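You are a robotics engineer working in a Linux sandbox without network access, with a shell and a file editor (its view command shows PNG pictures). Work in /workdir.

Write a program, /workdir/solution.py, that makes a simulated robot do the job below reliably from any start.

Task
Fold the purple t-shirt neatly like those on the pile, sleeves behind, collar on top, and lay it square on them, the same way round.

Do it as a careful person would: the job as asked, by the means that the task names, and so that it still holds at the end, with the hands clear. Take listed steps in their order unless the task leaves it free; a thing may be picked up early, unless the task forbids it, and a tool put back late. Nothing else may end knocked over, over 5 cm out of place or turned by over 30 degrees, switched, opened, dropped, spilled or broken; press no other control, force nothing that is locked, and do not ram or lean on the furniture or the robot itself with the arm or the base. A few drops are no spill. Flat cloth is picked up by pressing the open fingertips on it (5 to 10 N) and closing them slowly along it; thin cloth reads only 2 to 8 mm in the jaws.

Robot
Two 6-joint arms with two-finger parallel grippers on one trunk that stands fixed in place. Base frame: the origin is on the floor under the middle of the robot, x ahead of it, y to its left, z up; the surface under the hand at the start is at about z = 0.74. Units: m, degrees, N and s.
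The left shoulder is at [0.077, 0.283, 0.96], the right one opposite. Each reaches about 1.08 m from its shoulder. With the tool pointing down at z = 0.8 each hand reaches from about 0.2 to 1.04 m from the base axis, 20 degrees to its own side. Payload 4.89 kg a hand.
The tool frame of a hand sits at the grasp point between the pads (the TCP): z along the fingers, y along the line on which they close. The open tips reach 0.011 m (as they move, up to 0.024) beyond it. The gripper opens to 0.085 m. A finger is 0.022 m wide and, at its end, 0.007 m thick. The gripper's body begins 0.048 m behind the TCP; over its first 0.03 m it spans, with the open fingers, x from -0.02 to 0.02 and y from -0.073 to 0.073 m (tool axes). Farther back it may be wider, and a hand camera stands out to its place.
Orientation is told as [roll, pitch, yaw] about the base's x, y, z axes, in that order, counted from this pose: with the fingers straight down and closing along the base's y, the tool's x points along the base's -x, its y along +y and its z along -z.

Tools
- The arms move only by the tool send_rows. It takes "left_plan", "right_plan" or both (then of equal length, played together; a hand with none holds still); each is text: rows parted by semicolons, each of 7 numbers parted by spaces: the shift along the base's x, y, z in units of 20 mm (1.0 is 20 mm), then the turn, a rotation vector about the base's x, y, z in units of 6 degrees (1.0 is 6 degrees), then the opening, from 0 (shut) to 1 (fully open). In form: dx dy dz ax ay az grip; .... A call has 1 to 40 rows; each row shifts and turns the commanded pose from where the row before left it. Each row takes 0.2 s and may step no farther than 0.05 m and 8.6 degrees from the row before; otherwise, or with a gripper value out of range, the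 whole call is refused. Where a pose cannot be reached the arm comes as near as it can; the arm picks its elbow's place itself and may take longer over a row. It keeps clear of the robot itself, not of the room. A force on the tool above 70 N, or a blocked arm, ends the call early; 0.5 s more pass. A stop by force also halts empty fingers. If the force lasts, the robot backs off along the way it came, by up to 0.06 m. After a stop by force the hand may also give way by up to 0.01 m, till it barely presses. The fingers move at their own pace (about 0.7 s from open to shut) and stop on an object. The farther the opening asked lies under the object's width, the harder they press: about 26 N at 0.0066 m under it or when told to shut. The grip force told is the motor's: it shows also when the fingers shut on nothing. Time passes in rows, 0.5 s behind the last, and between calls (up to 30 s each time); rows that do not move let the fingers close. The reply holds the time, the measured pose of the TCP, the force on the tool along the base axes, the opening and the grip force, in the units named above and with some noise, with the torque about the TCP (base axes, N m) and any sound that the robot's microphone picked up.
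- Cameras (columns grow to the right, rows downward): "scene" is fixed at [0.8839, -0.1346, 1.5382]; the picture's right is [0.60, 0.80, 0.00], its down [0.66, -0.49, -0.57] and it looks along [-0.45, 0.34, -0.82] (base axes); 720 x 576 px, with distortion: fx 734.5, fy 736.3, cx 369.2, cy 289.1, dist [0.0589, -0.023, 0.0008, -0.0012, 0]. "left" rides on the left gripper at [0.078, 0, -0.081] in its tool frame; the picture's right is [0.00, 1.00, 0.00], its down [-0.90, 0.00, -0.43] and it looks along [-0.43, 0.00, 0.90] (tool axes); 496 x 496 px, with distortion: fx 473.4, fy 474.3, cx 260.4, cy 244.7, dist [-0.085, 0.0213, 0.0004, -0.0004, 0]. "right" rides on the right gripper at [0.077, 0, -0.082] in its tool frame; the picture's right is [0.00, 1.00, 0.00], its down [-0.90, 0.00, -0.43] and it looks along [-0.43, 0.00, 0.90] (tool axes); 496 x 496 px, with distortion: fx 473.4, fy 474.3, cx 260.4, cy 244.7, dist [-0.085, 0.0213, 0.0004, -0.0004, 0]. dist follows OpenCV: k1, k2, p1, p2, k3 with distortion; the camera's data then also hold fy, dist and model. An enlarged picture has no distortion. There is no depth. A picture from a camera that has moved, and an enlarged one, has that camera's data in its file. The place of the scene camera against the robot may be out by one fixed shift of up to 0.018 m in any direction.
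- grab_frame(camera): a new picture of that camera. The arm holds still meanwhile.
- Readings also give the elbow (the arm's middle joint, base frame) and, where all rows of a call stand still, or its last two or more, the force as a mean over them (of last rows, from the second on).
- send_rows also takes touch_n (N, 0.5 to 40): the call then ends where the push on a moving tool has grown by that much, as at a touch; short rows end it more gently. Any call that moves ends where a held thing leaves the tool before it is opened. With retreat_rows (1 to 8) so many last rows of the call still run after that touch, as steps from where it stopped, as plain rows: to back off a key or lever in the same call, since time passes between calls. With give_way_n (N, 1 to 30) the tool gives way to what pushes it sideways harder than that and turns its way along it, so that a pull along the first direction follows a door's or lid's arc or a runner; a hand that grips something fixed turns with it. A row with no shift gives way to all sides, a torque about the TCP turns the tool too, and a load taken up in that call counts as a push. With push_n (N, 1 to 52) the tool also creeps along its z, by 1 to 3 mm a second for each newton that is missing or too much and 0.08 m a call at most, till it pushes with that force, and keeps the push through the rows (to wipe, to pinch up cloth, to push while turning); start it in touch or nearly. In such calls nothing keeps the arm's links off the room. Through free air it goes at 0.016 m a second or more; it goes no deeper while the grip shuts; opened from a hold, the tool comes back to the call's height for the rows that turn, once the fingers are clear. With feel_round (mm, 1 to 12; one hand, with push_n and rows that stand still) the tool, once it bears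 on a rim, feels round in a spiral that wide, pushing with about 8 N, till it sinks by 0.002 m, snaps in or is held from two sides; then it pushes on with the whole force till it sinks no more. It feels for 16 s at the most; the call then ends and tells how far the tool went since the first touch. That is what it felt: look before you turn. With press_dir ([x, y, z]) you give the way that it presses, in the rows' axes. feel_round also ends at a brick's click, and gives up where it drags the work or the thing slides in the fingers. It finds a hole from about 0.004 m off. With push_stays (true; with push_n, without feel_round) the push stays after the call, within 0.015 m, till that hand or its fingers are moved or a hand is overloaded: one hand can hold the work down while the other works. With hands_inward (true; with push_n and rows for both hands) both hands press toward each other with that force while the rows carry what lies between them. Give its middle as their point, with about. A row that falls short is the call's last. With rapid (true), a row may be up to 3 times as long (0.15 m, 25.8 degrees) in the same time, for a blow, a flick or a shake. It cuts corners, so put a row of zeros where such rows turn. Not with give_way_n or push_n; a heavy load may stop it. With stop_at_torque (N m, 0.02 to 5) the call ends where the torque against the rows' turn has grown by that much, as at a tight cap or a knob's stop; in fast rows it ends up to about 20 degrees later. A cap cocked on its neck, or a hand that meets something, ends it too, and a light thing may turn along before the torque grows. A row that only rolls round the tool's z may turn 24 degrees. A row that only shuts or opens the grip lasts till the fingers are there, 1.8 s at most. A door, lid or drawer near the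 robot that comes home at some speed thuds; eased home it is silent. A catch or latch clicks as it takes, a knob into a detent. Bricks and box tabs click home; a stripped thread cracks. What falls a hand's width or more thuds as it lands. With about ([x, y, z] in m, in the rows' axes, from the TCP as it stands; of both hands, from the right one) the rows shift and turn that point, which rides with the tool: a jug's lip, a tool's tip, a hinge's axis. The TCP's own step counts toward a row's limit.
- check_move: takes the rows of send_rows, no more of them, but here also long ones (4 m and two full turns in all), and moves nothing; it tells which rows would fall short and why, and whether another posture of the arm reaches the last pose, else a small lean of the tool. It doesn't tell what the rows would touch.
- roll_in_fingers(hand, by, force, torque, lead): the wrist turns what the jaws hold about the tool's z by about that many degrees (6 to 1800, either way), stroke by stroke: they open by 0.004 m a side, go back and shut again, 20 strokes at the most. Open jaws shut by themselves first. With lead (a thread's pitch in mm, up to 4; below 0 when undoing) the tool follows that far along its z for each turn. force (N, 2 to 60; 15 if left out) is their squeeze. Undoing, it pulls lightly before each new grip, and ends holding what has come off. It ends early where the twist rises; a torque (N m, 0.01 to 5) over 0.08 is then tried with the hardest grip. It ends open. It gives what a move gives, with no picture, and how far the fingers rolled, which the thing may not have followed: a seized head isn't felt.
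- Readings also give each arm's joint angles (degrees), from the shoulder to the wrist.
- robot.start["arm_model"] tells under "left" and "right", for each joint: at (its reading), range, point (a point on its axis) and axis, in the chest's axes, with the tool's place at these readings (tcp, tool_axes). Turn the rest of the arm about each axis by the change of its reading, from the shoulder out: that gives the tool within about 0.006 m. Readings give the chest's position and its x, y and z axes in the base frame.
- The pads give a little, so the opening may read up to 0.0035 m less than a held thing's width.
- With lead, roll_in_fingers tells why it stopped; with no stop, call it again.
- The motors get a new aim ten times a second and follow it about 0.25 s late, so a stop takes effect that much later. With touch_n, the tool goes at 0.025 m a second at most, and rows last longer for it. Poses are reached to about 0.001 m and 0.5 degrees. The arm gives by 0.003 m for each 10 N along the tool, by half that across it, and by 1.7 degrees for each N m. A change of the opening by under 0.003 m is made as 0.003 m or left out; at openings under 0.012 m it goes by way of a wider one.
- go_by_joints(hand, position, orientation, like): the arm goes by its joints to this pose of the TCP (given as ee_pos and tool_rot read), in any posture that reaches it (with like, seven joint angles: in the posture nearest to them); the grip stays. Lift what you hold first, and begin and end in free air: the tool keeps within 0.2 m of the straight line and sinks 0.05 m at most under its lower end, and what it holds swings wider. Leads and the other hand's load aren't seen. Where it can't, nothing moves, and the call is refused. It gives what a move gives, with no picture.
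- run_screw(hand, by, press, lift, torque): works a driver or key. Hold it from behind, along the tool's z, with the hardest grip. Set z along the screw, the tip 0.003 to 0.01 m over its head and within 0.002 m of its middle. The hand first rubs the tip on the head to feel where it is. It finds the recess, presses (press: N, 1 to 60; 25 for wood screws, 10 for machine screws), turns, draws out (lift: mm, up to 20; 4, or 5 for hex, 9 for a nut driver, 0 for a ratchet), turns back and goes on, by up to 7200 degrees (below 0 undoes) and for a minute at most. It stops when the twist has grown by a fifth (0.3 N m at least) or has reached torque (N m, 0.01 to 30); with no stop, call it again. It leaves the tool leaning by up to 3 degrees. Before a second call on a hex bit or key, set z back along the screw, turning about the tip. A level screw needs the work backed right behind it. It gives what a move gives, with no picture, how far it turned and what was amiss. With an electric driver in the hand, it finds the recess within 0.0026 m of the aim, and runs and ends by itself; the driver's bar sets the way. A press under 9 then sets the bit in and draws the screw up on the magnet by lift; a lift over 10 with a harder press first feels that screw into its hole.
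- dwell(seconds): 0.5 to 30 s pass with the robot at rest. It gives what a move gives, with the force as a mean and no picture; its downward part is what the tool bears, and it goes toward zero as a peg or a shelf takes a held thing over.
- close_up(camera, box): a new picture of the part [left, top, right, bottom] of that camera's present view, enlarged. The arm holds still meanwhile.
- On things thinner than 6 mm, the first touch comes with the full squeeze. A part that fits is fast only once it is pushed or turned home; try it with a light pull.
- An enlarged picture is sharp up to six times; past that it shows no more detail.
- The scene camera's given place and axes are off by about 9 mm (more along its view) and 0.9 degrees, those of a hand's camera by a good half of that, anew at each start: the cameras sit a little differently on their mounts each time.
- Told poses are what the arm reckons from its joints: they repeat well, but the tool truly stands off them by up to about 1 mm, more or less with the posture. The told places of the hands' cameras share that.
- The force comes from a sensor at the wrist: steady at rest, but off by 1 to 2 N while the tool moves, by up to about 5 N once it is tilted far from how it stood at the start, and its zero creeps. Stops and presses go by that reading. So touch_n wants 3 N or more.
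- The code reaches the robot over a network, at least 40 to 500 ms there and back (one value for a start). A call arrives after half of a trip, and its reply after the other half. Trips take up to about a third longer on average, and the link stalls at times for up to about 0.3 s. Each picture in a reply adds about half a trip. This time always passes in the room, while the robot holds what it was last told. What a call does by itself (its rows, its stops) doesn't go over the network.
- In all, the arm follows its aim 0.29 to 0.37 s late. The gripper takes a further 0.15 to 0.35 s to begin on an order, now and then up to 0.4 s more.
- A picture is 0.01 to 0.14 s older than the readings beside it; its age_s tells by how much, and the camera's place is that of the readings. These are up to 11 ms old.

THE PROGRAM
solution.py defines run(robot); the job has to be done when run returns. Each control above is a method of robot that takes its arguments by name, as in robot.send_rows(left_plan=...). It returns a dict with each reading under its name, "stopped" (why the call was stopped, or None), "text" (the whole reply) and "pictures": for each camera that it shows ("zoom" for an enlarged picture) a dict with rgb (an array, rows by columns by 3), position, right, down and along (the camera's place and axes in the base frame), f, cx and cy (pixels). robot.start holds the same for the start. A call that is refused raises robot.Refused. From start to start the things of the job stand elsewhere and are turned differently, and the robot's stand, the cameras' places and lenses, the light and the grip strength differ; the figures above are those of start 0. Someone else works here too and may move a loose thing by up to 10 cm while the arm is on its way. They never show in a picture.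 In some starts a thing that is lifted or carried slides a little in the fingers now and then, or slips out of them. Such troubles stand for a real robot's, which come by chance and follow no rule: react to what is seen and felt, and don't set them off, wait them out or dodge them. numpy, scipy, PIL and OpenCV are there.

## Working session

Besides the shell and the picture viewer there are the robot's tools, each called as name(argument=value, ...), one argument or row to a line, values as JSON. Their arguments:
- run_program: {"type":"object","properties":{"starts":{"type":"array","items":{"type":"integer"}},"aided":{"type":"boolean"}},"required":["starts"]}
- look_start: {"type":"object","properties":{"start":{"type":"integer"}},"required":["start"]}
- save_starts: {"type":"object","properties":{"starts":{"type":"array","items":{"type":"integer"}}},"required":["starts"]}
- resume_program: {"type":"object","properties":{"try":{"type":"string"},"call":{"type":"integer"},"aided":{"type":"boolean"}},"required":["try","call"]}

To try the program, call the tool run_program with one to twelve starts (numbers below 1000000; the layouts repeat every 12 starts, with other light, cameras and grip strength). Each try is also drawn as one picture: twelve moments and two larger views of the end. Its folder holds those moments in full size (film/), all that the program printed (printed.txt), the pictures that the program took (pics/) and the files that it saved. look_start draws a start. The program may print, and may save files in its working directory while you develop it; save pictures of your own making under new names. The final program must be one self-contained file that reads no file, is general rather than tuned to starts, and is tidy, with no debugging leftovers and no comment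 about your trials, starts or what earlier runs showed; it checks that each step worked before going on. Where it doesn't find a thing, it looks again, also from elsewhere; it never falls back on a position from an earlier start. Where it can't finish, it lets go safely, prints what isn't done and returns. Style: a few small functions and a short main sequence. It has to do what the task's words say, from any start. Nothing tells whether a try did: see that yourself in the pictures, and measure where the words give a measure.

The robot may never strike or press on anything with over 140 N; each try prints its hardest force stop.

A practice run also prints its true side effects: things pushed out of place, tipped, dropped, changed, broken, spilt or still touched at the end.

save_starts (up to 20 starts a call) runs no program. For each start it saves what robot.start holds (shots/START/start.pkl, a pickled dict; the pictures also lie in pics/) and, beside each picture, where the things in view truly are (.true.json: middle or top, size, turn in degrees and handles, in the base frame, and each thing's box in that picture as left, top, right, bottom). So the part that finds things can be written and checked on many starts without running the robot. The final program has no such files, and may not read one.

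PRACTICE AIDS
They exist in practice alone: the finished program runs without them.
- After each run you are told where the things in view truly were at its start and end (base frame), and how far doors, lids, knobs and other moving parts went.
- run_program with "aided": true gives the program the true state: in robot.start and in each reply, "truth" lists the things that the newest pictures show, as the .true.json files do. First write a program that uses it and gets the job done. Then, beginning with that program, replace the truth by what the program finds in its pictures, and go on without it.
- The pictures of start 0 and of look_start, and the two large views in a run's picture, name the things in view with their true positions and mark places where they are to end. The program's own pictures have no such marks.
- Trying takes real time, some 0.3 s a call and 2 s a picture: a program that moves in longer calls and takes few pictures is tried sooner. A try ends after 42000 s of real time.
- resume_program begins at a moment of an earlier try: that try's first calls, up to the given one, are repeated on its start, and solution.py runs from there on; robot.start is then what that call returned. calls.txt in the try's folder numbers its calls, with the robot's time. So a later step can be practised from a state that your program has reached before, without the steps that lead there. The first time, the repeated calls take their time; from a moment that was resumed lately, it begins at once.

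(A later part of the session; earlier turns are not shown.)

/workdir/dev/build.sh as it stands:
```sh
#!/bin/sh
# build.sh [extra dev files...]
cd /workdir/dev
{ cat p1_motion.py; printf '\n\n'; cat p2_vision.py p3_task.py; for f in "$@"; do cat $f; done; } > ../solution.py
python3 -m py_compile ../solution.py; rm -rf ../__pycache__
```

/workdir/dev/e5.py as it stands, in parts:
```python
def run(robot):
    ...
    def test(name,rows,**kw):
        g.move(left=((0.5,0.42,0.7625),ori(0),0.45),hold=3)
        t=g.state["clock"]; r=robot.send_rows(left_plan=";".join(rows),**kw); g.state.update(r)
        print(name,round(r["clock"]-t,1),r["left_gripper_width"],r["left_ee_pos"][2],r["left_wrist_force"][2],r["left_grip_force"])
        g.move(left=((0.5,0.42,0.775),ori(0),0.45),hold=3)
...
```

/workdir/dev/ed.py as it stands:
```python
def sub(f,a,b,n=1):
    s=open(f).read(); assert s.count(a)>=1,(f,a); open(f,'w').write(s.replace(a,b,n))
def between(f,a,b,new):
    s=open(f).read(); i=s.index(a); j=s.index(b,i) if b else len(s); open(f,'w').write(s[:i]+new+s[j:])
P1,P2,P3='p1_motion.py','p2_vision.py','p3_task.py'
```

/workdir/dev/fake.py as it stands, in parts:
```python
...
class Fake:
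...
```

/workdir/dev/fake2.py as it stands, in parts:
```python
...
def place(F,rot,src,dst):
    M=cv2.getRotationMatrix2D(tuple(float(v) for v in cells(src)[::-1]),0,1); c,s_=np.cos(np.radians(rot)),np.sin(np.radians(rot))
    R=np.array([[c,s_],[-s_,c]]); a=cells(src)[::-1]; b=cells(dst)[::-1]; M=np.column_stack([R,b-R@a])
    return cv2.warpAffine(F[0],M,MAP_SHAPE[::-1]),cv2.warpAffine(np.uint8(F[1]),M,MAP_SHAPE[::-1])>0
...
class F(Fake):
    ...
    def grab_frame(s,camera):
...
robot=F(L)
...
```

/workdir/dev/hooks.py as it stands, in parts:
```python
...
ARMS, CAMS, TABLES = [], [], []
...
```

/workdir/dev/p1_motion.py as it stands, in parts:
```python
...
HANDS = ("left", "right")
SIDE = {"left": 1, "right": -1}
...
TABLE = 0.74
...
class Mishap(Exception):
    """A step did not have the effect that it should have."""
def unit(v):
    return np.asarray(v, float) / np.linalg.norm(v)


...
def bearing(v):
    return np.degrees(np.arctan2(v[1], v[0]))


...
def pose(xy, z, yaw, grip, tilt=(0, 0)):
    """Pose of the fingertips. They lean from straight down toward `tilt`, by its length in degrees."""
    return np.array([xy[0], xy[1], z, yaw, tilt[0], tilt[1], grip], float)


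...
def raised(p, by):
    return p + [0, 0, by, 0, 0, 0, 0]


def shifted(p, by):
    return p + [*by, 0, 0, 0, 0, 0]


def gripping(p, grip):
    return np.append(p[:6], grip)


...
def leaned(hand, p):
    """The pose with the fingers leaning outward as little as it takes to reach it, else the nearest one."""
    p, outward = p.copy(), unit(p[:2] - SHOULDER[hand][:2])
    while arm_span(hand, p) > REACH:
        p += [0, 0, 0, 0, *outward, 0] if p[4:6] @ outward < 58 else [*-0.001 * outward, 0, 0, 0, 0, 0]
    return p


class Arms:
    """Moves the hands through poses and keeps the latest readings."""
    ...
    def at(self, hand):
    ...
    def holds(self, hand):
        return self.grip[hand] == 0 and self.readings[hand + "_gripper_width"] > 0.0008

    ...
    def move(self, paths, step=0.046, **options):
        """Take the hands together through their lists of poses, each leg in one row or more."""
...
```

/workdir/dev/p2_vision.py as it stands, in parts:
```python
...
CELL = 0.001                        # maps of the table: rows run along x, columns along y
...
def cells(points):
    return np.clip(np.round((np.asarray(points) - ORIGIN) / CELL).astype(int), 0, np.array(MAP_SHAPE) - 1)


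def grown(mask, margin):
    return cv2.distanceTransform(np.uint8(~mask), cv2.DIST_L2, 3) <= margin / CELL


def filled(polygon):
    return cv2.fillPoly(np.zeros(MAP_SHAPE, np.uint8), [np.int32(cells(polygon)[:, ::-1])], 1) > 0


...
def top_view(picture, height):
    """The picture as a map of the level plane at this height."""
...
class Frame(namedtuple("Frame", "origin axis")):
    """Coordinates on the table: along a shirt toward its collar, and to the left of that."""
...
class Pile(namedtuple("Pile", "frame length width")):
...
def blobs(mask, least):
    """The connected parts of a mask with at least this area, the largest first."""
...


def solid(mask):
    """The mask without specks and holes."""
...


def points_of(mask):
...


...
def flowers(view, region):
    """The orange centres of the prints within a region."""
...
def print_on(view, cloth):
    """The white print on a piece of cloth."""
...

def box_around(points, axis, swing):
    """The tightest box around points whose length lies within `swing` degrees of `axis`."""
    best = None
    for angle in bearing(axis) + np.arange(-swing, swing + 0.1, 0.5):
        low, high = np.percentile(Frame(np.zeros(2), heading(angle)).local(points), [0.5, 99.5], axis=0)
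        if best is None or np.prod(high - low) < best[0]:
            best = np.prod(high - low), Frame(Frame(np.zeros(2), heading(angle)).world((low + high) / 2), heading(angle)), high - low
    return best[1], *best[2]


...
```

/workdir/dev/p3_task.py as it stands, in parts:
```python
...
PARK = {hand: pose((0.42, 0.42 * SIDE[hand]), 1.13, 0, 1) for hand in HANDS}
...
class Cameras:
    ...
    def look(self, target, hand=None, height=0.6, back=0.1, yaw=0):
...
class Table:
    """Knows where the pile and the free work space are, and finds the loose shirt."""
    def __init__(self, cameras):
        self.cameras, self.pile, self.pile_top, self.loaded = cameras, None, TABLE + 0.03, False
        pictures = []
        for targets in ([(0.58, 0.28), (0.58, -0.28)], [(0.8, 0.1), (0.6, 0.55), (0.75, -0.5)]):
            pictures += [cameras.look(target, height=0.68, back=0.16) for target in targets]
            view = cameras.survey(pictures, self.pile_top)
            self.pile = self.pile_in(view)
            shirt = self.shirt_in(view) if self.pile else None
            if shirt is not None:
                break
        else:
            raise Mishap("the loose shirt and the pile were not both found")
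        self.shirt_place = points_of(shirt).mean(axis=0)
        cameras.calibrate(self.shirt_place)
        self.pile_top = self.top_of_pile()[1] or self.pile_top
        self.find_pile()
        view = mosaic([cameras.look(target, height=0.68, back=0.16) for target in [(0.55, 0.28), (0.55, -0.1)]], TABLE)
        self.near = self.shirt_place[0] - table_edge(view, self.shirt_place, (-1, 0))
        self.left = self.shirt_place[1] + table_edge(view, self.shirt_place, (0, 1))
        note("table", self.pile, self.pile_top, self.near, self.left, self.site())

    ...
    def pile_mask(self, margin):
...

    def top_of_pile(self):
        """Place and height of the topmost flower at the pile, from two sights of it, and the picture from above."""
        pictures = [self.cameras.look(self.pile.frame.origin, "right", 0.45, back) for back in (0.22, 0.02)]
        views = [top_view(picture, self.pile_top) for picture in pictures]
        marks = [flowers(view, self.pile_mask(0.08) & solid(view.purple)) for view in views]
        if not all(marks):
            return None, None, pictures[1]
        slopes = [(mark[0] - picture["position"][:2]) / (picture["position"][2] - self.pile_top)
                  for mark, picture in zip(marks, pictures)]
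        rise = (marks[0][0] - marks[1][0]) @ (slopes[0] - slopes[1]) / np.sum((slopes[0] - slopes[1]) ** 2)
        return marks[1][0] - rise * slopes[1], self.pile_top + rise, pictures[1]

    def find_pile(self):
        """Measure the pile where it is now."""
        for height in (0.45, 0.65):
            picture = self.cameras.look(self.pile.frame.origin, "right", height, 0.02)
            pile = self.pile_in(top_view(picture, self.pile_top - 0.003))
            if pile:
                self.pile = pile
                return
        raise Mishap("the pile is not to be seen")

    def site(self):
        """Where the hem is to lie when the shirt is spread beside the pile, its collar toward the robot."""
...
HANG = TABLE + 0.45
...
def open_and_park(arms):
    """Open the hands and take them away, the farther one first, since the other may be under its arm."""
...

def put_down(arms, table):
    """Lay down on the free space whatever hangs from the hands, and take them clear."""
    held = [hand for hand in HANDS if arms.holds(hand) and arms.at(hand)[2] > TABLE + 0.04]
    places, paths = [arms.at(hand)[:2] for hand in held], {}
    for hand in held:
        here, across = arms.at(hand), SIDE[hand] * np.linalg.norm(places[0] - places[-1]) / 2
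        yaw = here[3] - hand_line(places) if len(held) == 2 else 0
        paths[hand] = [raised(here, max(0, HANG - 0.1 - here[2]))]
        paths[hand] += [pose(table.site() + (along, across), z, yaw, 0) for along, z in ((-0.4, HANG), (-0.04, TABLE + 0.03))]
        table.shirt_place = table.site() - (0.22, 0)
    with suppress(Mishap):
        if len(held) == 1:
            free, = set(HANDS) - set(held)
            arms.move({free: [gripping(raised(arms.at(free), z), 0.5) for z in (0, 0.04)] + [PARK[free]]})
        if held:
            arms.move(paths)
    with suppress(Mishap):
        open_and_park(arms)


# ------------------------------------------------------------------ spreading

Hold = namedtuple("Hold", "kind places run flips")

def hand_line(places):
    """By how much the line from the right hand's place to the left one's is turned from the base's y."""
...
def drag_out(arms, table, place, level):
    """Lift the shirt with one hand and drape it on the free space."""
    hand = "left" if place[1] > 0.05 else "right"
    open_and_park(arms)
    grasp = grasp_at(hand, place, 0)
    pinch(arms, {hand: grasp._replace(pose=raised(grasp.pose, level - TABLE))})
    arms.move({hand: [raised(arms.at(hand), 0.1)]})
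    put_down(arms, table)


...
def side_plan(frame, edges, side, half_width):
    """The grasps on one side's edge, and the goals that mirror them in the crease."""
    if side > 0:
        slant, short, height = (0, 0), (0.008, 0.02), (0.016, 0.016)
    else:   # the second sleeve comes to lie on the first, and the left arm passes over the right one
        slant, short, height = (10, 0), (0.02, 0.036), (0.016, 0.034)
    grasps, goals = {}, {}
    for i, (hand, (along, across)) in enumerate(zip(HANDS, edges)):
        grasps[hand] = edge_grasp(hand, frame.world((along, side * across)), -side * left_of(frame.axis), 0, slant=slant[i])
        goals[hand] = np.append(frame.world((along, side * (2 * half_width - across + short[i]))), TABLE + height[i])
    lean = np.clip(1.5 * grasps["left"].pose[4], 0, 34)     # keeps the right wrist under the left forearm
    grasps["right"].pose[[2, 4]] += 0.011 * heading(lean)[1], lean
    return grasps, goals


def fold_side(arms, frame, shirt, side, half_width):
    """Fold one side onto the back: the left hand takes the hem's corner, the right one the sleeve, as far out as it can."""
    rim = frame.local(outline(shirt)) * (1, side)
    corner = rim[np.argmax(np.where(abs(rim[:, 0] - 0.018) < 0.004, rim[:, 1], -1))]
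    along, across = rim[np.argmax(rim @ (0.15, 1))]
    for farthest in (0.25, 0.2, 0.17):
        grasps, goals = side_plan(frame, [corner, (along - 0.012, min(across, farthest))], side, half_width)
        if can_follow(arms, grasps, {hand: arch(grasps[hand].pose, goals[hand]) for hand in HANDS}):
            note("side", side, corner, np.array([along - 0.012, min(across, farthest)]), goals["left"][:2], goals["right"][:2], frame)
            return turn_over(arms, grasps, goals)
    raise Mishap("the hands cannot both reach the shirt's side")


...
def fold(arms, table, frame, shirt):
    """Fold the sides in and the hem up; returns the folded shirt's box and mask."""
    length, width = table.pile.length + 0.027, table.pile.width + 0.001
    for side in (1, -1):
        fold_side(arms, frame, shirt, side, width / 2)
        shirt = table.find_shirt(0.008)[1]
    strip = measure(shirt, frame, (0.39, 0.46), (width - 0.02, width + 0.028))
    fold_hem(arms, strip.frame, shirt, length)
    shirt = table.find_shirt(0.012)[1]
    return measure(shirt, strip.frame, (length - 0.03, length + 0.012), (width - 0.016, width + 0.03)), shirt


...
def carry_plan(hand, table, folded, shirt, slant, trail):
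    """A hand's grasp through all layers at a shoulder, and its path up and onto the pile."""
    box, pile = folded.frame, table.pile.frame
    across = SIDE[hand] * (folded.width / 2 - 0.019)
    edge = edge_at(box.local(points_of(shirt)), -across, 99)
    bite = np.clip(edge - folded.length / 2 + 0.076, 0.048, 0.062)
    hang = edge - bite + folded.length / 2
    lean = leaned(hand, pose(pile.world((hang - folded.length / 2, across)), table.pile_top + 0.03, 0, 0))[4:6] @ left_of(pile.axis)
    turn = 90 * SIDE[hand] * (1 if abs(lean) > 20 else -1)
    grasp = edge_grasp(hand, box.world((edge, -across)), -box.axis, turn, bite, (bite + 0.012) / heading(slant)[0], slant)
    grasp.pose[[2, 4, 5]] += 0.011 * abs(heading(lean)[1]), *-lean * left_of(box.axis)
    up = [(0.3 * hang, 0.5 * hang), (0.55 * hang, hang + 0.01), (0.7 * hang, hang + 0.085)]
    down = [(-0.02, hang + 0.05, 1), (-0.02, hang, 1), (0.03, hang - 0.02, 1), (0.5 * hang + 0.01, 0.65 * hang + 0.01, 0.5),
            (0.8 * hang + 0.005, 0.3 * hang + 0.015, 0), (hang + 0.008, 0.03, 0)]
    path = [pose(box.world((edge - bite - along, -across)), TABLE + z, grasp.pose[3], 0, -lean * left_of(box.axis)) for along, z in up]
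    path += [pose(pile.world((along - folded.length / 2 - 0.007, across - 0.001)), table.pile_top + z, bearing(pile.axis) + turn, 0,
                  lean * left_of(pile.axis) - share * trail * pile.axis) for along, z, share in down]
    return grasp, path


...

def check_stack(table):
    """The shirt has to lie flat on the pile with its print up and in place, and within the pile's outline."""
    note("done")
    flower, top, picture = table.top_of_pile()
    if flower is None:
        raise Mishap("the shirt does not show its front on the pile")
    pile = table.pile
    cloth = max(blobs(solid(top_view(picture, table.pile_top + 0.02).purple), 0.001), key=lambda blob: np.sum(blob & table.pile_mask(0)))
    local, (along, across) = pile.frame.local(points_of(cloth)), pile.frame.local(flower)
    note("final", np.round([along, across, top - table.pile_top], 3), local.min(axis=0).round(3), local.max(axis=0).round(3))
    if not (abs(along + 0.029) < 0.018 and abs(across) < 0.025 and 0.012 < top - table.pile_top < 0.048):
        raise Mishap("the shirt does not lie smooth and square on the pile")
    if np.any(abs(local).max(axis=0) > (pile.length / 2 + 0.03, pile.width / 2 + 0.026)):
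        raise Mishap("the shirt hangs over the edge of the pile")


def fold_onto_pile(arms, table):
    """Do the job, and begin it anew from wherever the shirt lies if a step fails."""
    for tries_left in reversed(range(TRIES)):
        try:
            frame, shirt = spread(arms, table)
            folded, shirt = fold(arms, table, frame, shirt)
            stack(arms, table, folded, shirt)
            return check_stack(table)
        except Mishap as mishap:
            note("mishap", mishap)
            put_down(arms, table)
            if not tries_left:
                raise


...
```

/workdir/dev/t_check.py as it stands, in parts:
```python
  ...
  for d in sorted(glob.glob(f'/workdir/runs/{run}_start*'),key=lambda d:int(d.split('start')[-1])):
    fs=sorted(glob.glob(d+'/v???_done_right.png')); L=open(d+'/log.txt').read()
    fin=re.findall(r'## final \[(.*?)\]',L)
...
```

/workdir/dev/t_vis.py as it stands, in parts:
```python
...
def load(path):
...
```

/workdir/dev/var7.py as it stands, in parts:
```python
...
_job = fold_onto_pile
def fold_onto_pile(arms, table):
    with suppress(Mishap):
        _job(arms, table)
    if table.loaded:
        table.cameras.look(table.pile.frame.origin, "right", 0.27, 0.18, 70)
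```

```bash
cd /workdir/dev; cat t_crease.py; python3 t_crease.py 020,022; grep -h "## side" ../runs/022_start235/log.txt
```

```text
"""crease offsets from the true neck (right = first fold, left = second fold)"""
exec(open('/workdir/dev/t_vis.py').read()); exec(open('p3_task.py').read()); import re
def get(d,st,pm,h):
    fs=sorted(glob.glob(d+f'/v???_{st}_left.png')+glob.glob(d+f'/v???_{st}_right.png'))
    if not fs: return None,None
    P=[load(f[:-4]) for f in fs[:2]]; v=mosaic(P[:1] if st!='x' else P,h); B=blobs(solid(v.purple&~pm),0.012)
    t=[t for t in (P[0].get('truth') if isinstance(P[0].get('truth'),list) else []) if t['name']=='purple t-shirt']
    return B[0],np.array(t[0]['neck'][:2]) if t else None
for run in sys.argv[1].split(','):
  R=[]
  for d in sorted(glob.glob(f'/workdir/runs/{run}_start*'),key=lambda d:int(d.split('start')[-1])):
    L=open(d+'/log.txt').read().split('\n'); nums=lambda l:[float(x) for x in re.findall(r'-?\d+\.\d*(?:e[-+]\d+)?',l)]
    n=nums([l for l in L if l.startswith('## table')][0]); pm=grown(filled(Pile(Frame(np.array(n[:2]),unit(n[2:4])),n[4],n[5]).outline()),0.025)
    S=[nums(l) for l in L if l.startswith('## side')]
    s1,n1=get(d,'side1',pm,0.746); s2,n2=get(d,'side-1',pm,0.746)
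    if s2 is None or n2 is None: continue
    F1=Frame(np.array(S[0][8:10]),unit(S[0][10:12])); F2=Frame(np.array(S[1][8:10]),unit(S[1][10:12]))
    box=box_around(points_of(s2)[::5],F2.axis,16)[0]; loc=Frame(n2,box.axis).local(points_of(s2))
    e=[np.percentile(loc[abs(loc[:,0]+a)<0.01,1],[99.5,0.5])*(1,-1) for a in(0.045,0.1,0.16,0.37)]
    r=np.r_[F1.local(n1)[1],S[0][2:4],S[1][2:4],[x[0] for x in e],[x[1] for x in e],F2.local(n2)[1]-F2.local(n1)[1]]*1000; R.append(r)
    print(d[-3:],'neck %3d | sleeve R %3d %3d L %3d %3d | right %3d %3d %3d %3d | left %3d %3d %3d %3d | drag %d'%tuple(np.round(r)))
  print('mean',np.mean(R,0).round(),'\nsd  ',np.std(R,0).round())
216 neck  22 | sleeve R 294 184 L 302 200 | right  70  76  78  72 | left 109 116 119 107 | drag -1
218 neck -24 | sleeve R 267 190 L 304 186 | right 117 113 109 110 | left  53  58  62  57 | drag -1
219 neck  -8 | sleeve R 273 190 L 329 178 | right 115 121 118 110 | left  62  63  62  54 | drag 0
220 neck -20 | sleeve R 270 176 L 250 209 | right 110 109 104 108 | left  66  63  60  57 | drag -2
221 neck  -7 | sleeve R 293 190 L 255 208 | right  95  96  96  87 | left  73  77  74  44 | drag -2
222 neck  -2 | sleeve R 318 163 L 309 182 | right  85  84  86  87 | left  80  79  81  71 | drag -1
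223 neck -27 | sleeve R 278 196 L 298 183 | right 116 117 119 113 | left  43  47  50  43 | drag 3
224 neck   0 | sleeve R 278 196 L 273 188 | right  93  91  93  89 | left  79  76  74  77 | drag -2
225 neck  -7 | sleeve R 266 192 L 321 223 | right 122 117 107 105 | left  71  71  69  61 | drag -1
226 neck -17 | sleeve R 276 190 L 342 188 | right 102  98 101  98 | left  65  71  71  67 | drag 1
227 neck   6 | sleeve R 254 189 L 339 197 | right  83  84  80  79 | left  86  90  92  90 | drag -2
mean [ -8. 279. 187. 302. 195. 101. 100.  99.  96.  72.  74.  74.  66.  -1.] 
sd   [14. 17.  9. 30. 13. 16. 15. 13. 13. 17. 17. 18. 18.  1.]
228 neck   3 | sleeve R 264 206 L 253 201 | right  89  86  84  80 | left  94  94  88  84 | drag -3
229 neck   5 | sleeve R 301 183 L 272 200 | right  84  86  86  83 | left 108 111 108  92 | drag -1
230 neck   5 | sleeve R 281 183 L 330 191 | right  90  86  83  85 | left  88  89  88  81 | drag -1
231 neck   2 | sleeve R 259 199 L 281 208 | right  91  91  89  82 | left  96  93  97  90 | drag 0
232 neck  11 | sleeve R 255 191 L 287 201 | right  88  78  78  76 | left 109 115 114 110 | drag 0
233 neck   5 | sleeve R 280 189 L 323 198 | right  81  80  73  76 | left 104 109 109  92 | drag -1
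234 neck   0 | sleeve R 281 207 L 326 179 | right  92  96  95  93 | left  82  85  83  75 | drag -1
235 neck   3 | sleeve R 245 192 L 299 241 | right 127 116 106 116 | left  90  90  88  60 | drag -1
236 neck   6 | sleeve R 301 185 L 271 210 | right  81  81  78  74 | left 103 114 113 105 | drag -1
238 neck  -1 | sleeve R 281 189 L 277 202 | right  96  91  90  89 | left  91  92  89  82 | drag 0
239 neck   3 | sleeve R 281 189 L 259 196 | right  78  82  83  80 | left  92  93  91  84 | drag -1
mean [  4. 275. 192. 289. 202.  91.  88.  86.  85.  96.  99.  97.  87.  -1.] 
sd   [ 3. 17.  8. 26. 15. 13. 10.  9. 11.  8. 11. 11. 13.  1.]
## side 1 [0.015 0.157] [0.245 0.192] [0.876 0.041] [0.647 0.075] Frame(origin=([0.893, 0.069]), axis=([-0.998, 0.048]))
## side -1 [0.020 0.140 ] [0.299 0.241] [0.875 0.128] [0.592 0.057] Frame(origin=([0.893, 0.069]), axis=([-0.998, 0.048]))
```

```bash
cd /workdir/dev; cat ed.py; for f in p1_motion p2_vision p3_task; do cp $f.py ${f}_v7.py; done
cat > e22.py <<'EOF'
from ed import *
sub(P1, '''        p += [0, 0, 0, 0, *outward, 0] if p[4:6] @ outward < 58 else [*-0.001 * outward, 0, 0, 0, 0, 0]
''', '''        lean = p[4:6] @ outward
        p += [0, 0, 0, 0, *outward, 0] if lean < 58 else [*-0.001 * outward, 0, 0, 0, 0, 0]
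        p[2] = max(p[2], TABLE + 0.0016 * (lean - 40))      # keeps the hand's camera off the table
''')
sub(P2, '''def box_around(''', '''def petal_area(view, flower):
    """How much of a flower's petals shows."""
    return np.sum(print_on(view, solid(view.purple)) & grown(filled([flower]), 0.052)) * CELL ** 2


def box_around(''')
sub(P3, '''        self.pile_top = self.top_of_pile()[1] or self.pile_top
''', '''        _, self.pile_top, self.petals, _ = self.top_of_pile()
''')
between(P3, '    def top_of_pile(self):', '    def find_pile(self):', '''    def top_of_pile(self):
        """Place, height and area of the topmost flower at the pile, from two sights of it, and the picture from above."""
        for height in (0.45, 0.65):
            pictures = [self.cameras.look(self.pile.frame.origin, "right", height, back) for back in (0.22, 0.02)]
            views = [top_view(picture, self.pile_top) for picture in pictures]
            marks = [flowers(view, self.pile_mask(0.15) & solid(view.purple)) for view in views]
            if all(marks):
                break
        else:
            raise Mishap("no shirt shows its front on the pile")
        slopes = [(mark[0] - picture["position"][:2]) / (picture["position"][2] - self.pile_top)
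                  for mark, picture in zip(marks, pictures)]
        rise = (marks[0][0] - marks[1][0]) @ (slopes[0] - slopes[1]) / np.sum((slopes[0] - slopes[1]) ** 2)
        flower, top = marks[1][0] - rise * slopes[1], self.pile_top + rise
        return flower, top, petal_area(top_view(pictures[1], top), flower), pictures[1]

''')
EOF
grep -n "def sub\|def between" -A8 ed.py | head -30
```

```text
def sub(f,a,b,n=1):
    s=open(f).read(); assert s.count(a)>=1,(f,a); open(f,'w').write(s.replace(a,b,n))
def between(f,a,b,new):
    s=open(f).read(); i=s.index(a); j=s.index(b,i) if b else len(s); open(f,'w').write(s[:i]+new+s[j:])
P1,P2,P3='p1_motion.py','p2_vision.py','p3_task.py'
1:def sub(f,a,b,n=1):
2-    s=open(f).read(); assert s.count(a)>=1,(f,a); open(f,'w').write(s.replace(a,b,n))
3:def between(f,a,b,new):
4-    s=open(f).read(); i=s.index(a); j=s.index(b,i) if b else len(s); open(f,'w').write(s[:i]+new+s[j:])
5-P1,P2,P3='p1_motion.py','p2_vision.py','p3_task.py'
```

```bash
cd /workdir/dev; sed -i 's/self.pile_mask(0.15)/self.pile_mask(0.08)/' e22.py; cat >> e22.py <<'EOF'
between(P3, 'def put_down(', '# ------------------------------------------------------------------ spreading', '''def put_down(arms, table):
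    """Lay down what hangs from the hands, in place if it has hardly left the table, else on the free space."""
    held = [hand for hand in HANDS if arms.holds(hand) and arms.at(hand)[2] > TABLE + 0.04]
    places, paths = [arms.at(hand)[:2] for hand in held], {}
    in_place = all(arms.at(hand)[2] < TABLE + 0.2 and not table.pile_mask(0.03)[tuple(cells(arms.at(hand)[:2]))] for hand in held)
    for hand in held:
        here, across = arms.at(hand), SIDE[hand] * np.linalg.norm(places[0] - places[-1]) / 2
        yaw = here[3] - hand_line(places) if len(held) == 2 else 0
        drape = [pose(table.site() + (along, across), z, yaw, 0) for along, z in ((-0.4, HANG), (-0.04, TABLE + 0.03))]
        paths[hand] = [raised(here, TABLE + 0.03 - here[2])] if in_place else [raised(here, max(0, HANG - 0.1 - here[2])), *drape]
    with suppress(Mishap):
        if len(held) == 1 and not in_place:
            free, = set(HANDS) - set(held)
            arms.move({free: [gripping(raised(arms.at(free), z), 0.5) for z in (0, 0.04)] + [PARK[free]]})
        if held:
            arms.move(paths)
    if not in_place:
        table.shirt_place = table.site() - (0.22, 0)
    with suppress(Mishap):
        open_and_park(arms)


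''')
sub(P3, '''    arms.move({hand: [raised(arms.at(hand), 0.1)]})
    put_down''', '''    arms.move({hand: [raised(arms.at(hand), 0.25)]})
    put_down''')
sub(P3, "rim[np.argmax(rim @ (0.15, 1))]", "rim[np.argmax(np.where(rim[:, 0] > 0.285, rim @ (0.15, 1), -1))]")
sub(P3, "(10, 0), (0.02, 0.036)", "(10, 0), (0.018, 0.033)")
sub(P3, "table.pile.length + 0.027", "table.pile.length + 0.025")
sub(P3, '''    bite = np.clip(edge - folded.length / 2 + 0.076, 0.048, 0.062)
    hang = edge - bite + folded.length / 2
''', '''    bite = 0.063
    hang = edge - bite + folded.length / 2
''')
sub(P3, "folded.length / 2 - 0.007, across - 0.001", "folded.length / 2 - 0.008, across - 0.003")
between(P3, 'def check_stack(', 'def fold_onto_pile(', '''def stroke(arms, table, flower):
    """Press the open fingertips on the chest and draw it a little toward the collar."""
    axis = table.pile.frame.axis
    start = pose(flower + AHEAD * axis, table.pile_top + 0.012, bearing(axis), 1)
    arms.move({"right": [raised(start, 0.08), start]})
    arms.move({"right": [shifted(start, along * axis) for along in np.clip(np.arange(-9, 7) * 0.004, 0, 0.016)]}, push_n=4)
    arms.move({"right": [raised(arms.at("right"), 0.08)]})


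def finish(arms, table):
    """Smooth the shirt on the pile while it is creased or short; then it has to lie square, with its print in place."""
    pile = table.pile
    half = np.array([pile.length, pile.width]) / 2
    for strokes_left in (3, 2, 1, 0):
        note("done")
        flower, top, petals, picture = table.top_of_pile()
        cloth = max(blobs(solid(top_view(picture, table.pile_top + 0.02).purple), 0.001), key=lambda blob: np.sum(blob & table.pile_mask(0)))
        local, showing = pile.frame.local(points_of(cloth)), petals / table.petals
        overhang, (along, across) = local[:, 0].max() - half[0], pile.frame.local(flower)
        fill = cloth.sum() * CELL ** 2 / np.prod(box_around(points_of(cloth)[::5], pile.frame.axis, 12)[1:])
        note("final", np.round([along, across, top - table.pile_top, showing, overhang, fill], 3), local.min(axis=0).round(3), local.max(axis=0).round(3))
        if not strokes_left or top < table.pile_top + 0.012 or overhang > (0.005 if showing > 0.86 else 0.018):
            break
        stroke(arms, table, flower)
    if not (abs(along + 0.026) < 0.02 and abs(across) < 0.022 and 0.012 < top - table.pile_top < 0.048 and showing > 0.8):
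        raise Mishap("the shirt does not lie smooth and square on the pile")
    if fill < 0.955 or np.any(local.min(axis=0) < -half - (0.022, 0.028)) or np.any(local.max(axis=0) > half + (0.033, 0.027)):
        raise Mishap("the shirt sticks out over the edge of the pile")


''')
sub(P3, "return check_stack(table)", "return finish(arms, table)")
EOF
python3 e22.py; cat > var8.py <<'EOF'


TRIES, ROUNDS = 1, 6
AHEAD = 0.075 if K % 2 else 0.05
_note = note
def note(*a):
    _note(*a)
    if a[0] in ("over", "missed"):
        for cam in HANDS: ARMS[0].robot.grab_frame(camera=cam)
_stroke = stroke
def stroke(arms, table, flower):
    note("stroke", AHEAD)
    _stroke(arms, table, flower)
_job = fold_onto_pile
def fold_onto_pile(arms, table):
    global AHEAD
    with suppress(Mishap):
        _job(arms, table)
    if table.loaded:
        for AHEAD in (AHEAD, 0.125 - AHEAD):
            note("extra"); flower = table.top_of_pile()[0]
            stroke(arms, table, flower)
        note("extra"); table.top_of_pile()
EOF
./build.sh hooks.py var8.py; cat fake2.py | head -60; python3 fake2.py 0 2>&1 | tail -5; tail -5 log.txt 2>/dev/null | cut -c1-200
```

```text
"""python3 fake2.py LAYOUT : runs solution.py against a flat-textured fake world"""
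import sys, os, pickle, glob, json, numpy as np, cv2
os.chdir('/workdir/dev')
exec(open('t_vis.py').read())
from fake import Fake
L=int(sys.argv[1]); s_=144 if L==0 else L
d=f'/workdir/runs/005_start{s_}/'; E=pickle.load(open(d+'E.pkl','rb'))
g=lambda n,h: corrected(load(glob.glob(d+f'v*{n}.png')[0][:-4]),E[h])
vp=top_view(g('pile0','right'),0.772); pile,_=read_folded(solid(vp.purple),next(chests(vp,solid(vp.purple)))); pm=solid(vp.purple)&grown(filled(pile.outline()),0.01)
vh=top_view(g('calleft0','left'),0.755); hm=blobs(solid(vh.purple&~grown(pm,0.012)),0.01)[0]
m=mosaic([g('survL','left'),g('survR','right')],TABLE); hc=points_of(hm).mean(0)
near=hc[0]-table_edge(m,hc,(-1,0)); left=hc[1]+table_edge(m,hc,(0,1))
if L==8: near=0.23
bg=np.full((*MAP_SHAPE,3),50,np.uint8); bg[filled([(near,left),(near+0.7,left),(near+0.7,left-1.22),(near,left-1.22)])]=(190,185,165)
def shot(f):
    v=top_view(load(f),0.745); return v.rgb,blobs(solid(v.purple),0.01)[0]
F1=shot('/workdir/runs/004_start12/v010_flat1'); F2=shot('/workdir/runs/004_start12/v019_flat2')
def place(F,rot,src,dst):
    M=cv2.getRotationMatrix2D(tuple(float(v) for v in cells(src)[::-1]),0,1); c,s_=np.cos(np.radians(rot)),np.sin(np.radians(rot))
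    R=np.array([[c,s_],[-s_,c]]); a=cells(src)[::-1]; b=cells(dst)[::-1]; M=np.column_stack([R,b-R@a])
    return cv2.warpAffine(F[0],M,MAP_SHAPE[::-1]),cv2.warpAffine(np.uint8(F[1]),M,MAP_SHAPE[::-1])>0
def state(n):
    if n==0: return vh.rgb,hm
    site=ns['TABLES'][0].site()
    if n==1: return place(G1,58,S177,site-(0.435,0.19))
    if n<6: return place(G[n-2],180,(0.403,0.21),site)
    return G1[0],G1[1]&False
def shot2(f):
    v=top_view(load(glob.glob('/workdir/runs/008_start177/v*_'+f+'_left.png')[0][:-4]),0.745); return v.rgb,max(blobs(solid(v.purple),0.01),key=lambda b:points_of(b)[:,1].mean())
S177=(0.395,0.221); G1=shot2('spread0'); G=[shot2(f) for f in('spread1','side-1','side1','hem')]
STATES=[0]*7
class F(Fake):
    stage=0; held=False
    def send_rows(s,**kw):
        r=Fake.send_rows(s,**kw)
        for h in HANDS[1:]:
            if h+'_plan' in kw:
                gr=float(kw[h+'_plan'].split()[-1])
                if gr==0: s.held=True
                elif s.held: s.held=False; s.stage=min(s.stage+(not ns['STAGE'][0].startswith('slee')),len(STATES)-1)
        return r
    def check_move(s,**kw):
        for p in kw.values():
            R=np.array([[float(x) for x in r.split()] for r in p.split(';')]); assert len(R)<=40
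            tot=np.linalg.norm(R[:,:3],axis=1).sum()*0.02; turn=np.linalg.norm(R[:,3:6],axis=1).sum()*6
            if tot>3 or turn>500: print('check totals',tot,turn)
        return {'text':'every row is in reach'}
    def grab_frame(s,camera):
        pic=dict(s.start['pictures'][camera])
        if camera=='scene': return dict(s.st,pictures={camera:pic})
        R=Rotation.from_euler('xyz',s.st[camera+'_tool_rot'],degrees=True)
        pic.update(position=np.array(s.st[camera+'_ee_pos'])+R.apply((-0.078,0,0.081)),right=R.apply((0,1.,0)),down=R.apply((0.9025,0,0.4307)),along=R.apply((0.4307,0,-0.9025)))
        uv=np.float32(np.stack(np.meshgrid(np.arange(496),np.arange(496)),-1)).reshape(-1,1,2)
        ray=np.column_stack([cv2.undistortPoints(uv,*lens(pic))[:,0],np.ones(496*496)])@axes(pic)
        def samp(im,z,shift=(0,0)):
            P=pic['position'][:2]+ray[:,:2]*((z-pic['position'][2])/ray[:,2:])-shift; c=np.float32((P-ORIGIN)/CELL).reshape(496,496,2)
            return cv2.remap(im,c[...,1],c[...,0],cv2.INTER_LINEAR)
        rgb=samp(bg,TABLE); im,mask=state(s.stage)
        shift=(0,0)
        for im,mask,z,sh in ((im,mask,0.75,shift),(vp.rgb,pm,0.774,(0,0))):
## lift
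## layers left 4959 4.0
## back
## mishap the shirt is out of sight
[111 send2 t=180.8 real=7] r: [0.42, -0.
```

```bash
cd /workdir/dev; sed -i 's/table.pile_top + 0.012, bearing(axis), 1)/table.pile_top + 0.016, bearing(axis), 1)/' p3_task.py; cat > t_finish.py <<'EOF'
"""t_finish.py RUN: finish() on recorded pictures, with a fake robot"""
exec(open('/workdir/dev/t_vis.py').read()); import re
from fake import Fake
AHEAD=0.075
for run in sys.argv[1].split(','):
  for d in sorted(glob.glob(f'/workdir/runs/{run}_start*'),key=lambda d:int(d.split('start')[-1])):
    fs=sorted(glob.glob(d+'/v???_done_right.png')); L=open(d+'/log.txt').read()
    if len(fs)<2: continue
    n=[float(x) for x in re.findall(r'-?\d+\.\d*',[l for l in L.split('\n') if l.startswith('## table')][0])]
    T=Table.__new__(Table); T.pile=Pile(Frame(np.array(n[:2]),unit(n[2:4])),n[4],n[5]); T.pile_top=n[6]; T.near,T.left=n[7:9]
    class C:
        def look(s,*a): return next(s.it)
    T.cameras=C(); T.cameras.it=iter(load(f[:-4]) for f in sorted(glob.glob(d+'/v???_init_right.png'))[-4:-2])
    T.petals=T.top_of_pile()[2]
    T.cameras.it=itertools.cycle([load(f[:-4]) for f in fs[:2]]); arms=Arms(Fake()); out=[]
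    note=lambda *a: out.append(a)
    try: finish(arms,T); r='ok'
    except Mishap as m: r=str(m)
    fin=[a for a in out if a[0]=='final']; print(d[-3:],round(T.petals*1e6),len(fin)-1,*fin[0][1:],r)
arms.robot.st['left_gripper_width']=0.004
for z in (0.85,1.1):
    arms.move({'left':[pose((0.6,0.2),z,0,0)]}); arms.readings['left_gripper_width']=0.004; put_down(arms,T); print(arms.at('left').round(2),getattr(T,'shirt_place',None))
print(leaned('right',pose((0.81,0.36),0.751,58,0)).round(3))
EOF
python3 t_finish.py 020,022 2>&1 | tail -28
```

```text
216 5186 3 [-0.041 -0.019  0.043  0.905  0.003  0.944] [-0.102 -0.115] [0.108 0.101] the shirt sticks out over the edge of the pile
218 5177 0 [-0.018  0.02   0.041  0.917  0.01   0.99 ] [-0.117 -0.091] [0.115 0.097] ok
219 5159 0 [-0.025  0.018  0.033  0.933  0.01   0.984] [-0.102 -0.105] [0.115 0.096] ok
220 5225 0 [-0.021  0.008  0.043  0.891  0.015  1.001] [-0.103 -0.097] [0.121 0.089] ok
221 5128 3 [-0.033  0.003  0.046  0.84   0.006  0.973] [-0.104 -0.088] [0.112 0.103] ok
222 5220 0 [-0.016  0.018  0.039  0.876  0.011  0.973] [-0.106 -0.088] [0.118 0.107] ok
223 5141 0 [-0.02   0.008  0.041  0.939  0.017  0.984] [-0.103 -0.099] [0.122 0.087] ok
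224 5172 3 [-0.014 -0.001  0.043  0.852  0.017  0.99 ] [-0.098 -0.106] [0.123 0.088] ok
225 5206 0 [-0.032  0.015  0.034  0.94   0.008  0.988] [-0.103 -0.111] [0.114 0.092] ok
226 5173 0 [-0.025 -0.004  0.037  0.915  0.02   0.976] [-0.103 -0.108] [0.126 0.086] ok
227 5187 3 [-0.035  0.01   0.038  0.861  0.     0.99 ] [-0.106 -0.101] [0.106 0.088] ok
228 5018 3 [-0.037 -0.003  0.033  0.914  0.004  0.985] [-0.104 -0.099] [0.108 0.098] ok
229 5149 3 [-0.047 -0.014  0.052  0.754 -0.002  0.973] [-0.105 -0.108] [0.103 0.097] the shirt does not lie smooth and square on the pile
230 5138 0 [-0.02   0.006  0.033  0.93   0.018  0.995] [-0.11 -0.09] [0.123 0.098] ok
231 5203 0 [-0.031  0.004  0.034  0.888  0.007  0.995] [-0.106 -0.095] [0.112 0.109] ok
232 5252 3 [-0.022  0.017  0.036  0.825  0.016  0.967] [-0.114 -0.103] [0.122 0.115] ok
233 5232 3 [-0.031  0.009  0.046  0.792  0.001  0.991] [-0.114 -0.1  ] [0.108 0.112] the shirt does not lie smooth and square on the pile
234 5247 0 [-0.023  0.002  0.036  0.887  0.015  0.999] [-0.109 -0.095] [0.121 0.09 ] ok
236 5183 0 [-0.021  0.002  0.036  0.886  0.018  0.978] [-0.112 -0.097] [0.124 0.107] ok
238 5269 0 [-0.023 -0.001  0.038  0.915  0.017  0.988] [-0.105 -0.096] [0.123 0.095] ok
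239 5217 3 [-0.02  -0.008  0.035  0.757  0.008  0.935] [-0.128 -0.086] [0.114 0.111] the shirt does not lie smooth and square on the pile
[0.42 0.42 1.13 0.   0.   0.   1.  ] None
[0.42 0.42 1.13 0.   0.   0.   1.  ] [0.606 0.046]
[ 0.81   0.36   0.766 58.    39.507 41.087  0.   ]
```

```bash
cd /workdir/dev; ./build.sh hooks.py var8.py; rm -f log.txt v0*.png v0*.json v1*.png v1*.json
```

```text
(no output)
```

run_program(
  starts=[240,241,242,243,244,245,246,247,248,249,250,251],
  aided=true,
)

```text
start 240: the program ran to its end; ended at 237 s after 128 calls; force stops 0; side effects: none; picture: runs/023_start240/film.png
truly, at the start (base frame, m): purple t-shirt middle [0.683, 0.095, 0.766], its own corners (two of the hem, then the upper outer ends) [[0.702, 0.094, 0.741], [0.652, 0.138, 0.741], [0.62, 0.166, 0.745], [0.768, 0.045, 0.741]], the middle of its top edge [0.647, 0.204, 0.741], 24% lying open; folded purple t-shirt middle [0.53, -0.288, 0.771], turned -84.0 degrees; folded purple t-shirt middle [0.542, -0.279, 0.75], turned -86.0 degrees
truly, at the end (base frame, m): purple t-shirt middle [0.527, -0.294, 0.794], its own corners (two of the hem, then the upper outer ends) [[0.612, -0.244, 0.789], [0.611, -0.324, 0.791], [0.503, -0.375, 0.795], [0.572, -0.293, 0.795]], the middle of its top edge [0.647, -0.276, 0.781], 30% lying open; folded purple t-shirt middle [0.53, -0.287, 0.771], turned -84.0 degrees; folded purple t-shirt middle [0.542, -0.279, 0.75], turned -86.0 degrees

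start 241: the program ran to its end; ended at 210 s after 100 calls; force stops 0; side effects: none; picture: runs/023_start241/film.png
truly, at the start (base frame, m): purple t-shirt middle [0.747, 0.122, 0.766], its own corners (two of the hem, then the upper outer ends) [[0.766, 0.124, 0.741], [0.711, 0.162, 0.741], [0.676, 0.185, 0.745], [0.838, 0.084, 0.741]], the middle of its top edge [0.698, 0.227, 0.741], 24% lying open; folded purple t-shirt middle [0.783, -0.168, 0.771], turned -57.0 degrees; folded purple t-shirt middle [0.788, -0.163, 0.75], turned -60.0 degrees
truly, at the end (base frame, m): purple t-shirt middle [0.747, 0.183, 0.747], its own corners (two of the hem, then the upper outer ends) [[0.967, 0.294, 0.745], [0.963, 0.164, 0.749], [0.68, 0.153, 0.762], [0.677, 0.313, 0.741]], the middle of its top edge [0.544, 0.151, 0.742], 68% lying open

start 242: the program ran to its end; ended at 247 s after 133 calls; force stops 0; side effects: none; picture: runs/023_start242/film.png
truly, at the start (base frame, m): purple t-shirt middle [0.566, -0.033, 0.766], its own corners (two of the hem, then the upper outer ends) [[0.582, -0.043, 0.741], [0.56, 0.02, 0.741], [0.545, 0.059, 0.745], [0.617, -0.118, 0.741]], the middle of its top edge [0.587, 0.08, 0.741], 24% lying open; folded purple t-shirt middle [0.516, -0.263, 0.771], turned -109.0 degrees; folded purple t-shirt middle [0.525, -0.26, 0.75], turned -112.0 degrees
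truly, at the end (base frame, m): purple t-shirt middle [0.499, -0.255, 0.794], its own corners (two of the hem, then the upper outer ends) [[0.579, -0.269, 0.789], [0.565, -0.307, 0.789], [0.503, -0.303, 0.79], [0.518, -0.212, 0.791]], the middle of its top edge [0.606, -0.295, 0.783], 27% lying open; folded purple t-shirt middle [0.516, -0.263, 0.771], turned -109.0 degrees; folded purple t-shirt middle [0.525, -0.26, 0.75], turned -112.0 degrees

start 243: the program ran to its end; ended at 227 s after 126 calls; force stops 0; side effects: none; picture: runs/023_start243/film.png
truly, at the start (base frame, m): purple t-shirt middle [0.67, 0.031, 0.766], its own corners (two of the hem, then the upper outer ends) [[0.686, 0.019, 0.741], [0.669, 0.084, 0.741], [0.658, 0.125, 0.745], [0.713, -0.058, 0.741]], the middle of its top edge [0.702, 0.141, 0.741], 24% lying open; folded purple t-shirt middle [0.626, -0.251, 0.771], turned -87.0 degrees; folded purple t-shirt middle [0.638, -0.245, 0.75], turned -89.0 degrees
truly, at the end (base frame, m): purple t-shirt middle [0.621, -0.244, 0.796], its own corners (two of the hem, then the upper outer ends) [[0.704, -0.207, 0.799], [0.702, -0.254, 0.785], [0.639, -0.223, 0.797], [0.604, -0.19, 0.79]], the middle of its top edge [0.733, -0.239, 0.784], 28% lying open

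start 244: the program ran to its end; ended at 253 s after 128 calls; force stops 0; side effects: none; picture: runs/023_start244/film.png
truly, at the start (base frame, m): purple t-shirt middle [0.604, 0.044, 0.766], its own corners (two of the hem, then the upper outer ends) [[0.623, 0.04, 0.741], [0.581, 0.092, 0.741], [0.554, 0.125, 0.745], [0.68, -0.019, 0.741]], the middle of its top edge [0.588, 0.158, 0.741], 24% lying open; folded purple t-shirt middle [0.567, -0.243, 0.771], turned -83.0 degrees; folded purple t-shirt middle [0.579, -0.233, 0.75], turned -86.0 degrees
truly, at the end (base frame, m): purple t-shirt middle [0.56, -0.249, 0.794], its own corners (two of the hem, then the upper outer ends) [[0.651, -0.2, 0.788], [0.649, -0.26, 0.793], [0.569, -0.301, 0.791], [0.579, -0.28, 0.791]], the middle of its top edge [0.679, -0.238, 0.783], 28% lying open; folded purple t-shirt middle [0.567, -0.243, 0.771], turned -83.0 degrees

start 245: the program ran to its end; ended at 257 s after 139 calls; force stops 0; side effects: none; picture: runs/023_start245/film.png
truly, at the start (base frame, m): purple t-shirt middle [0.587, -0.306, 0.766], its own corners (two of the hem, then the upper outer ends) [[0.606, -0.307, 0.741], [0.559, -0.26, 0.741], [0.528, -0.231, 0.745], [0.67, -0.36, 0.741]], the middle of its top edge [0.558, -0.194, 0.741], 24% lying open; folded purple t-shirt middle [0.512, -0.6, 0.771], turned -100.0 degrees; folded purple t-shirt middle [0.522, -0.602, 0.75], turned -103.0 degrees
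truly, at the end (base frame, m): purple t-shirt middle [0.511, -0.603, 0.794], its own corners (two of the hem, then the upper outer ends) [[0.599, -0.593, 0.791], [0.605, -0.663, 0.788], [0.506, -0.623, 0.787], [0.55, -0.629, 0.802]], the middle of its top edge [0.623, -0.618, 0.79], 27% lying open; folded purple t-shirt middle [0.514, -0.6, 0.771], turned -99.0 degrees

start 246: the program ran to its end; ended at 268 s after 128 calls; force stops 0; side effects: none; picture: runs/023_start246/film.png
truly, at the start (base frame, m): purple t-shirt middle [0.657, 0.128, 0.766], its own corners (two of the hem, then the upper outer ends) [[0.672, 0.116, 0.741], [0.659, 0.182, 0.741], [0.651, 0.223, 0.745], [0.695, 0.037, 0.741]], the middle of its top edge [0.696, 0.237, 0.741], 24% lying open; folded purple t-shirt middle [0.566, -0.235, 0.771], turned -103.0 degrees; folded purple t-shirt middle [0.576, -0.235, 0.75], turned -106.0 degrees
truly, at the end (base frame, m): purple t-shirt middle [0.56, -0.224, 0.796], its own corners (two of the hem, then the upper outer ends) [[0.651, -0.229, 0.786], [0.614, -0.254, 0.788], [0.568, -0.246, 0.787], [0.57, -0.165, 0.795]], the middle of its top edge [0.678, -0.269, 0.783], 27% lying open; folded purple t-shirt middle [0.566, -0.235, 0.771], turned -103.0 degrees

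start 247: the program ran to its end; ended at 266 s after 136 calls; force stops 0; side effects: none; picture: runs/023_start247/film.png
truly, at the start (base frame, m): purple t-shirt middle [0.681, 0.133, 0.766], its own corners (two of the hem, then the upper outer ends) [[0.699, 0.13, 0.741], [0.656, 0.181, 0.741], [0.629, 0.213, 0.745], [0.758, 0.072, 0.741]], the middle of its top edge [0.661, 0.247, 0.741], 24% lying open; folded purple t-shirt middle [0.59, -0.363, 0.771], turned -66.0 degrees; folded purple t-shirt middle [0.597, -0.357, 0.75], turned -69.0 degrees
truly, at the end (base frame, m): purple t-shirt middle [0.611, -0.36, 0.794], its own corners (two of the hem, then the upper outer ends) [[0.686, -0.309, 0.794], [0.688, -0.344, 0.791], [0.634, -0.397, 0.791], [0.63, -0.377, 0.791]], the middle of its top edge [0.718, -0.317, 0.784], 28% lying open; folded purple t-shirt middle [0.596, -0.361, 0.771], turned -65.0 degrees; folded purple t-shirt middle [0.603, -0.355, 0.75], turned -68.0 degrees

start 248: the program ran to its end; ended at 262 s after 133 calls; force stops 0; side effects: none; picture: runs/023_start248/film.png
truly, at the start (base frame, m): purple t-shirt middle [0.484, -0.038, 0.766], its own corners (two of the hem, then the upper outer ends) [[0.5, -0.048, 0.741], [0.478, 0.015, 0.741], [0.463, 0.054, 0.745], [0.535, -0.123, 0.741]], the middle of its top edge [0.505, 0.075, 0.741], 24% lying open; folded purple t-shirt middle [0.384, -0.368, 0.771], turned -114.0 degrees; folded purple t-shirt middle [0.393, -0.363, 0.75], turned -116.0 degrees
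truly, at the end (base frame, m): purple t-shirt middle [0.375, -0.364, 0.794], its own corners (two of the hem, then the upper outer ends) [[0.463, -0.367, 0.79], [0.442, -0.423, 0.789], [0.355, -0.412, 0.791], [0.406, -0.32, 0.794]], the middle of its top edge [0.483, -0.414, 0.783], 27% lying open; folded purple t-shirt middle [0.386, -0.368, 0.771], turned -113.0 degrees

start 249: the program ran to its end; ended at 249 s after 129 calls; force stops 0; side effects: none; picture: runs/023_start249/film.png
truly, at the start (base frame, m): purple t-shirt middle [0.675, 0.068, 0.766], its own corners (two of the hem, then the upper outer ends) [[0.692, 0.06, 0.741], [0.663, 0.12, 0.741], [0.645, 0.158, 0.745], [0.734, -0.011, 0.741]], the middle of its top edge [0.685, 0.183, 0.741], 24% lying open; folded purple t-shirt middle [0.576, -0.186, 0.771], turned -56.0 degrees; folded purple t-shirt middle [0.58, -0.18, 0.75], turned -58.0 degrees
truly, at the end (base frame, m): purple t-shirt middle [0.589, -0.174, 0.797], its own corners (two of the hem, then the upper outer ends) [[0.659, -0.101, 0.792], [0.648, -0.161, 0.792], [0.627, -0.219, 0.801], [0.58, -0.166, 0.786]], the middle of its top edge [0.696, -0.116, 0.792], 27% lying open

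start 250: the program ran to its end; ended at 244 s after 115 calls; force stops 0; side effects: none; picture: runs/023_start250/film.png
truly, at the start (base frame, m): purple t-shirt middle [0.593, 0.093, 0.766], its own corners (two of the hem, then the upper outer ends) [[0.611, 0.087, 0.741], [0.574, 0.143, 0.741], [0.551, 0.178, 0.745], [0.662, 0.023, 0.741]], the middle of its top edge [0.587, 0.208, 0.741], 24% lying open; folded purple t-shirt middle [0.507, -0.298, 0.771], turned -87.0 degrees; folded purple t-shirt middle [0.518, -0.292, 0.75], turned -90.0 degrees
truly, at the end (base frame, m): purple t-shirt middle [0.613, 0.301, 0.752], its own corners (two of the hem, then the upper outer ends) [[0.521, 0.292, 0.744], [0.755, 0.284, 0.751], [0.63, 0.087, 0.743], [0.526, 0.26, 0.751]], the middle of its top edge [0.734, 0.321, 0.742], 36% lying open; folded purple t-shirt middle [0.507, -0.298, 0.771], turned -87.0 degrees

start 251: the program ran to its end; ended at 255 s after 135 calls; force stops 0; side effects: none; picture: runs/023_start251/film.png
truly, at the start (base frame, m): purple t-shirt middle [0.638, -0.04, 0.766], its own corners (two of the hem, then the upper outer ends) [[0.657, -0.04, 0.741], [0.606, 0.003, 0.741], [0.574, 0.03, 0.745], [0.724, -0.088, 0.741]], the middle of its top edge [0.6, 0.069, 0.741], 24% lying open; folded purple t-shirt middle [0.618, -0.321, 0.771], turned -80.0 degrees; folded purple t-shirt middle [0.629, -0.309, 0.75], turned -83.0 degrees
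truly, at the end (base frame, m): purple t-shirt middle [0.606, -0.322, 0.795], its own corners (two of the hem, then the upper outer ends) [[0.688, -0.297, 0.788], [0.701, -0.347, 0.79], [0.601, -0.36, 0.791], [0.619, -0.342, 0.79]], the middle of its top edge [0.726, -0.311, 0.798], 27% lying open; folded purple t-shirt middle [0.618, -0.321, 0.771], turned -80.0 degrees
```

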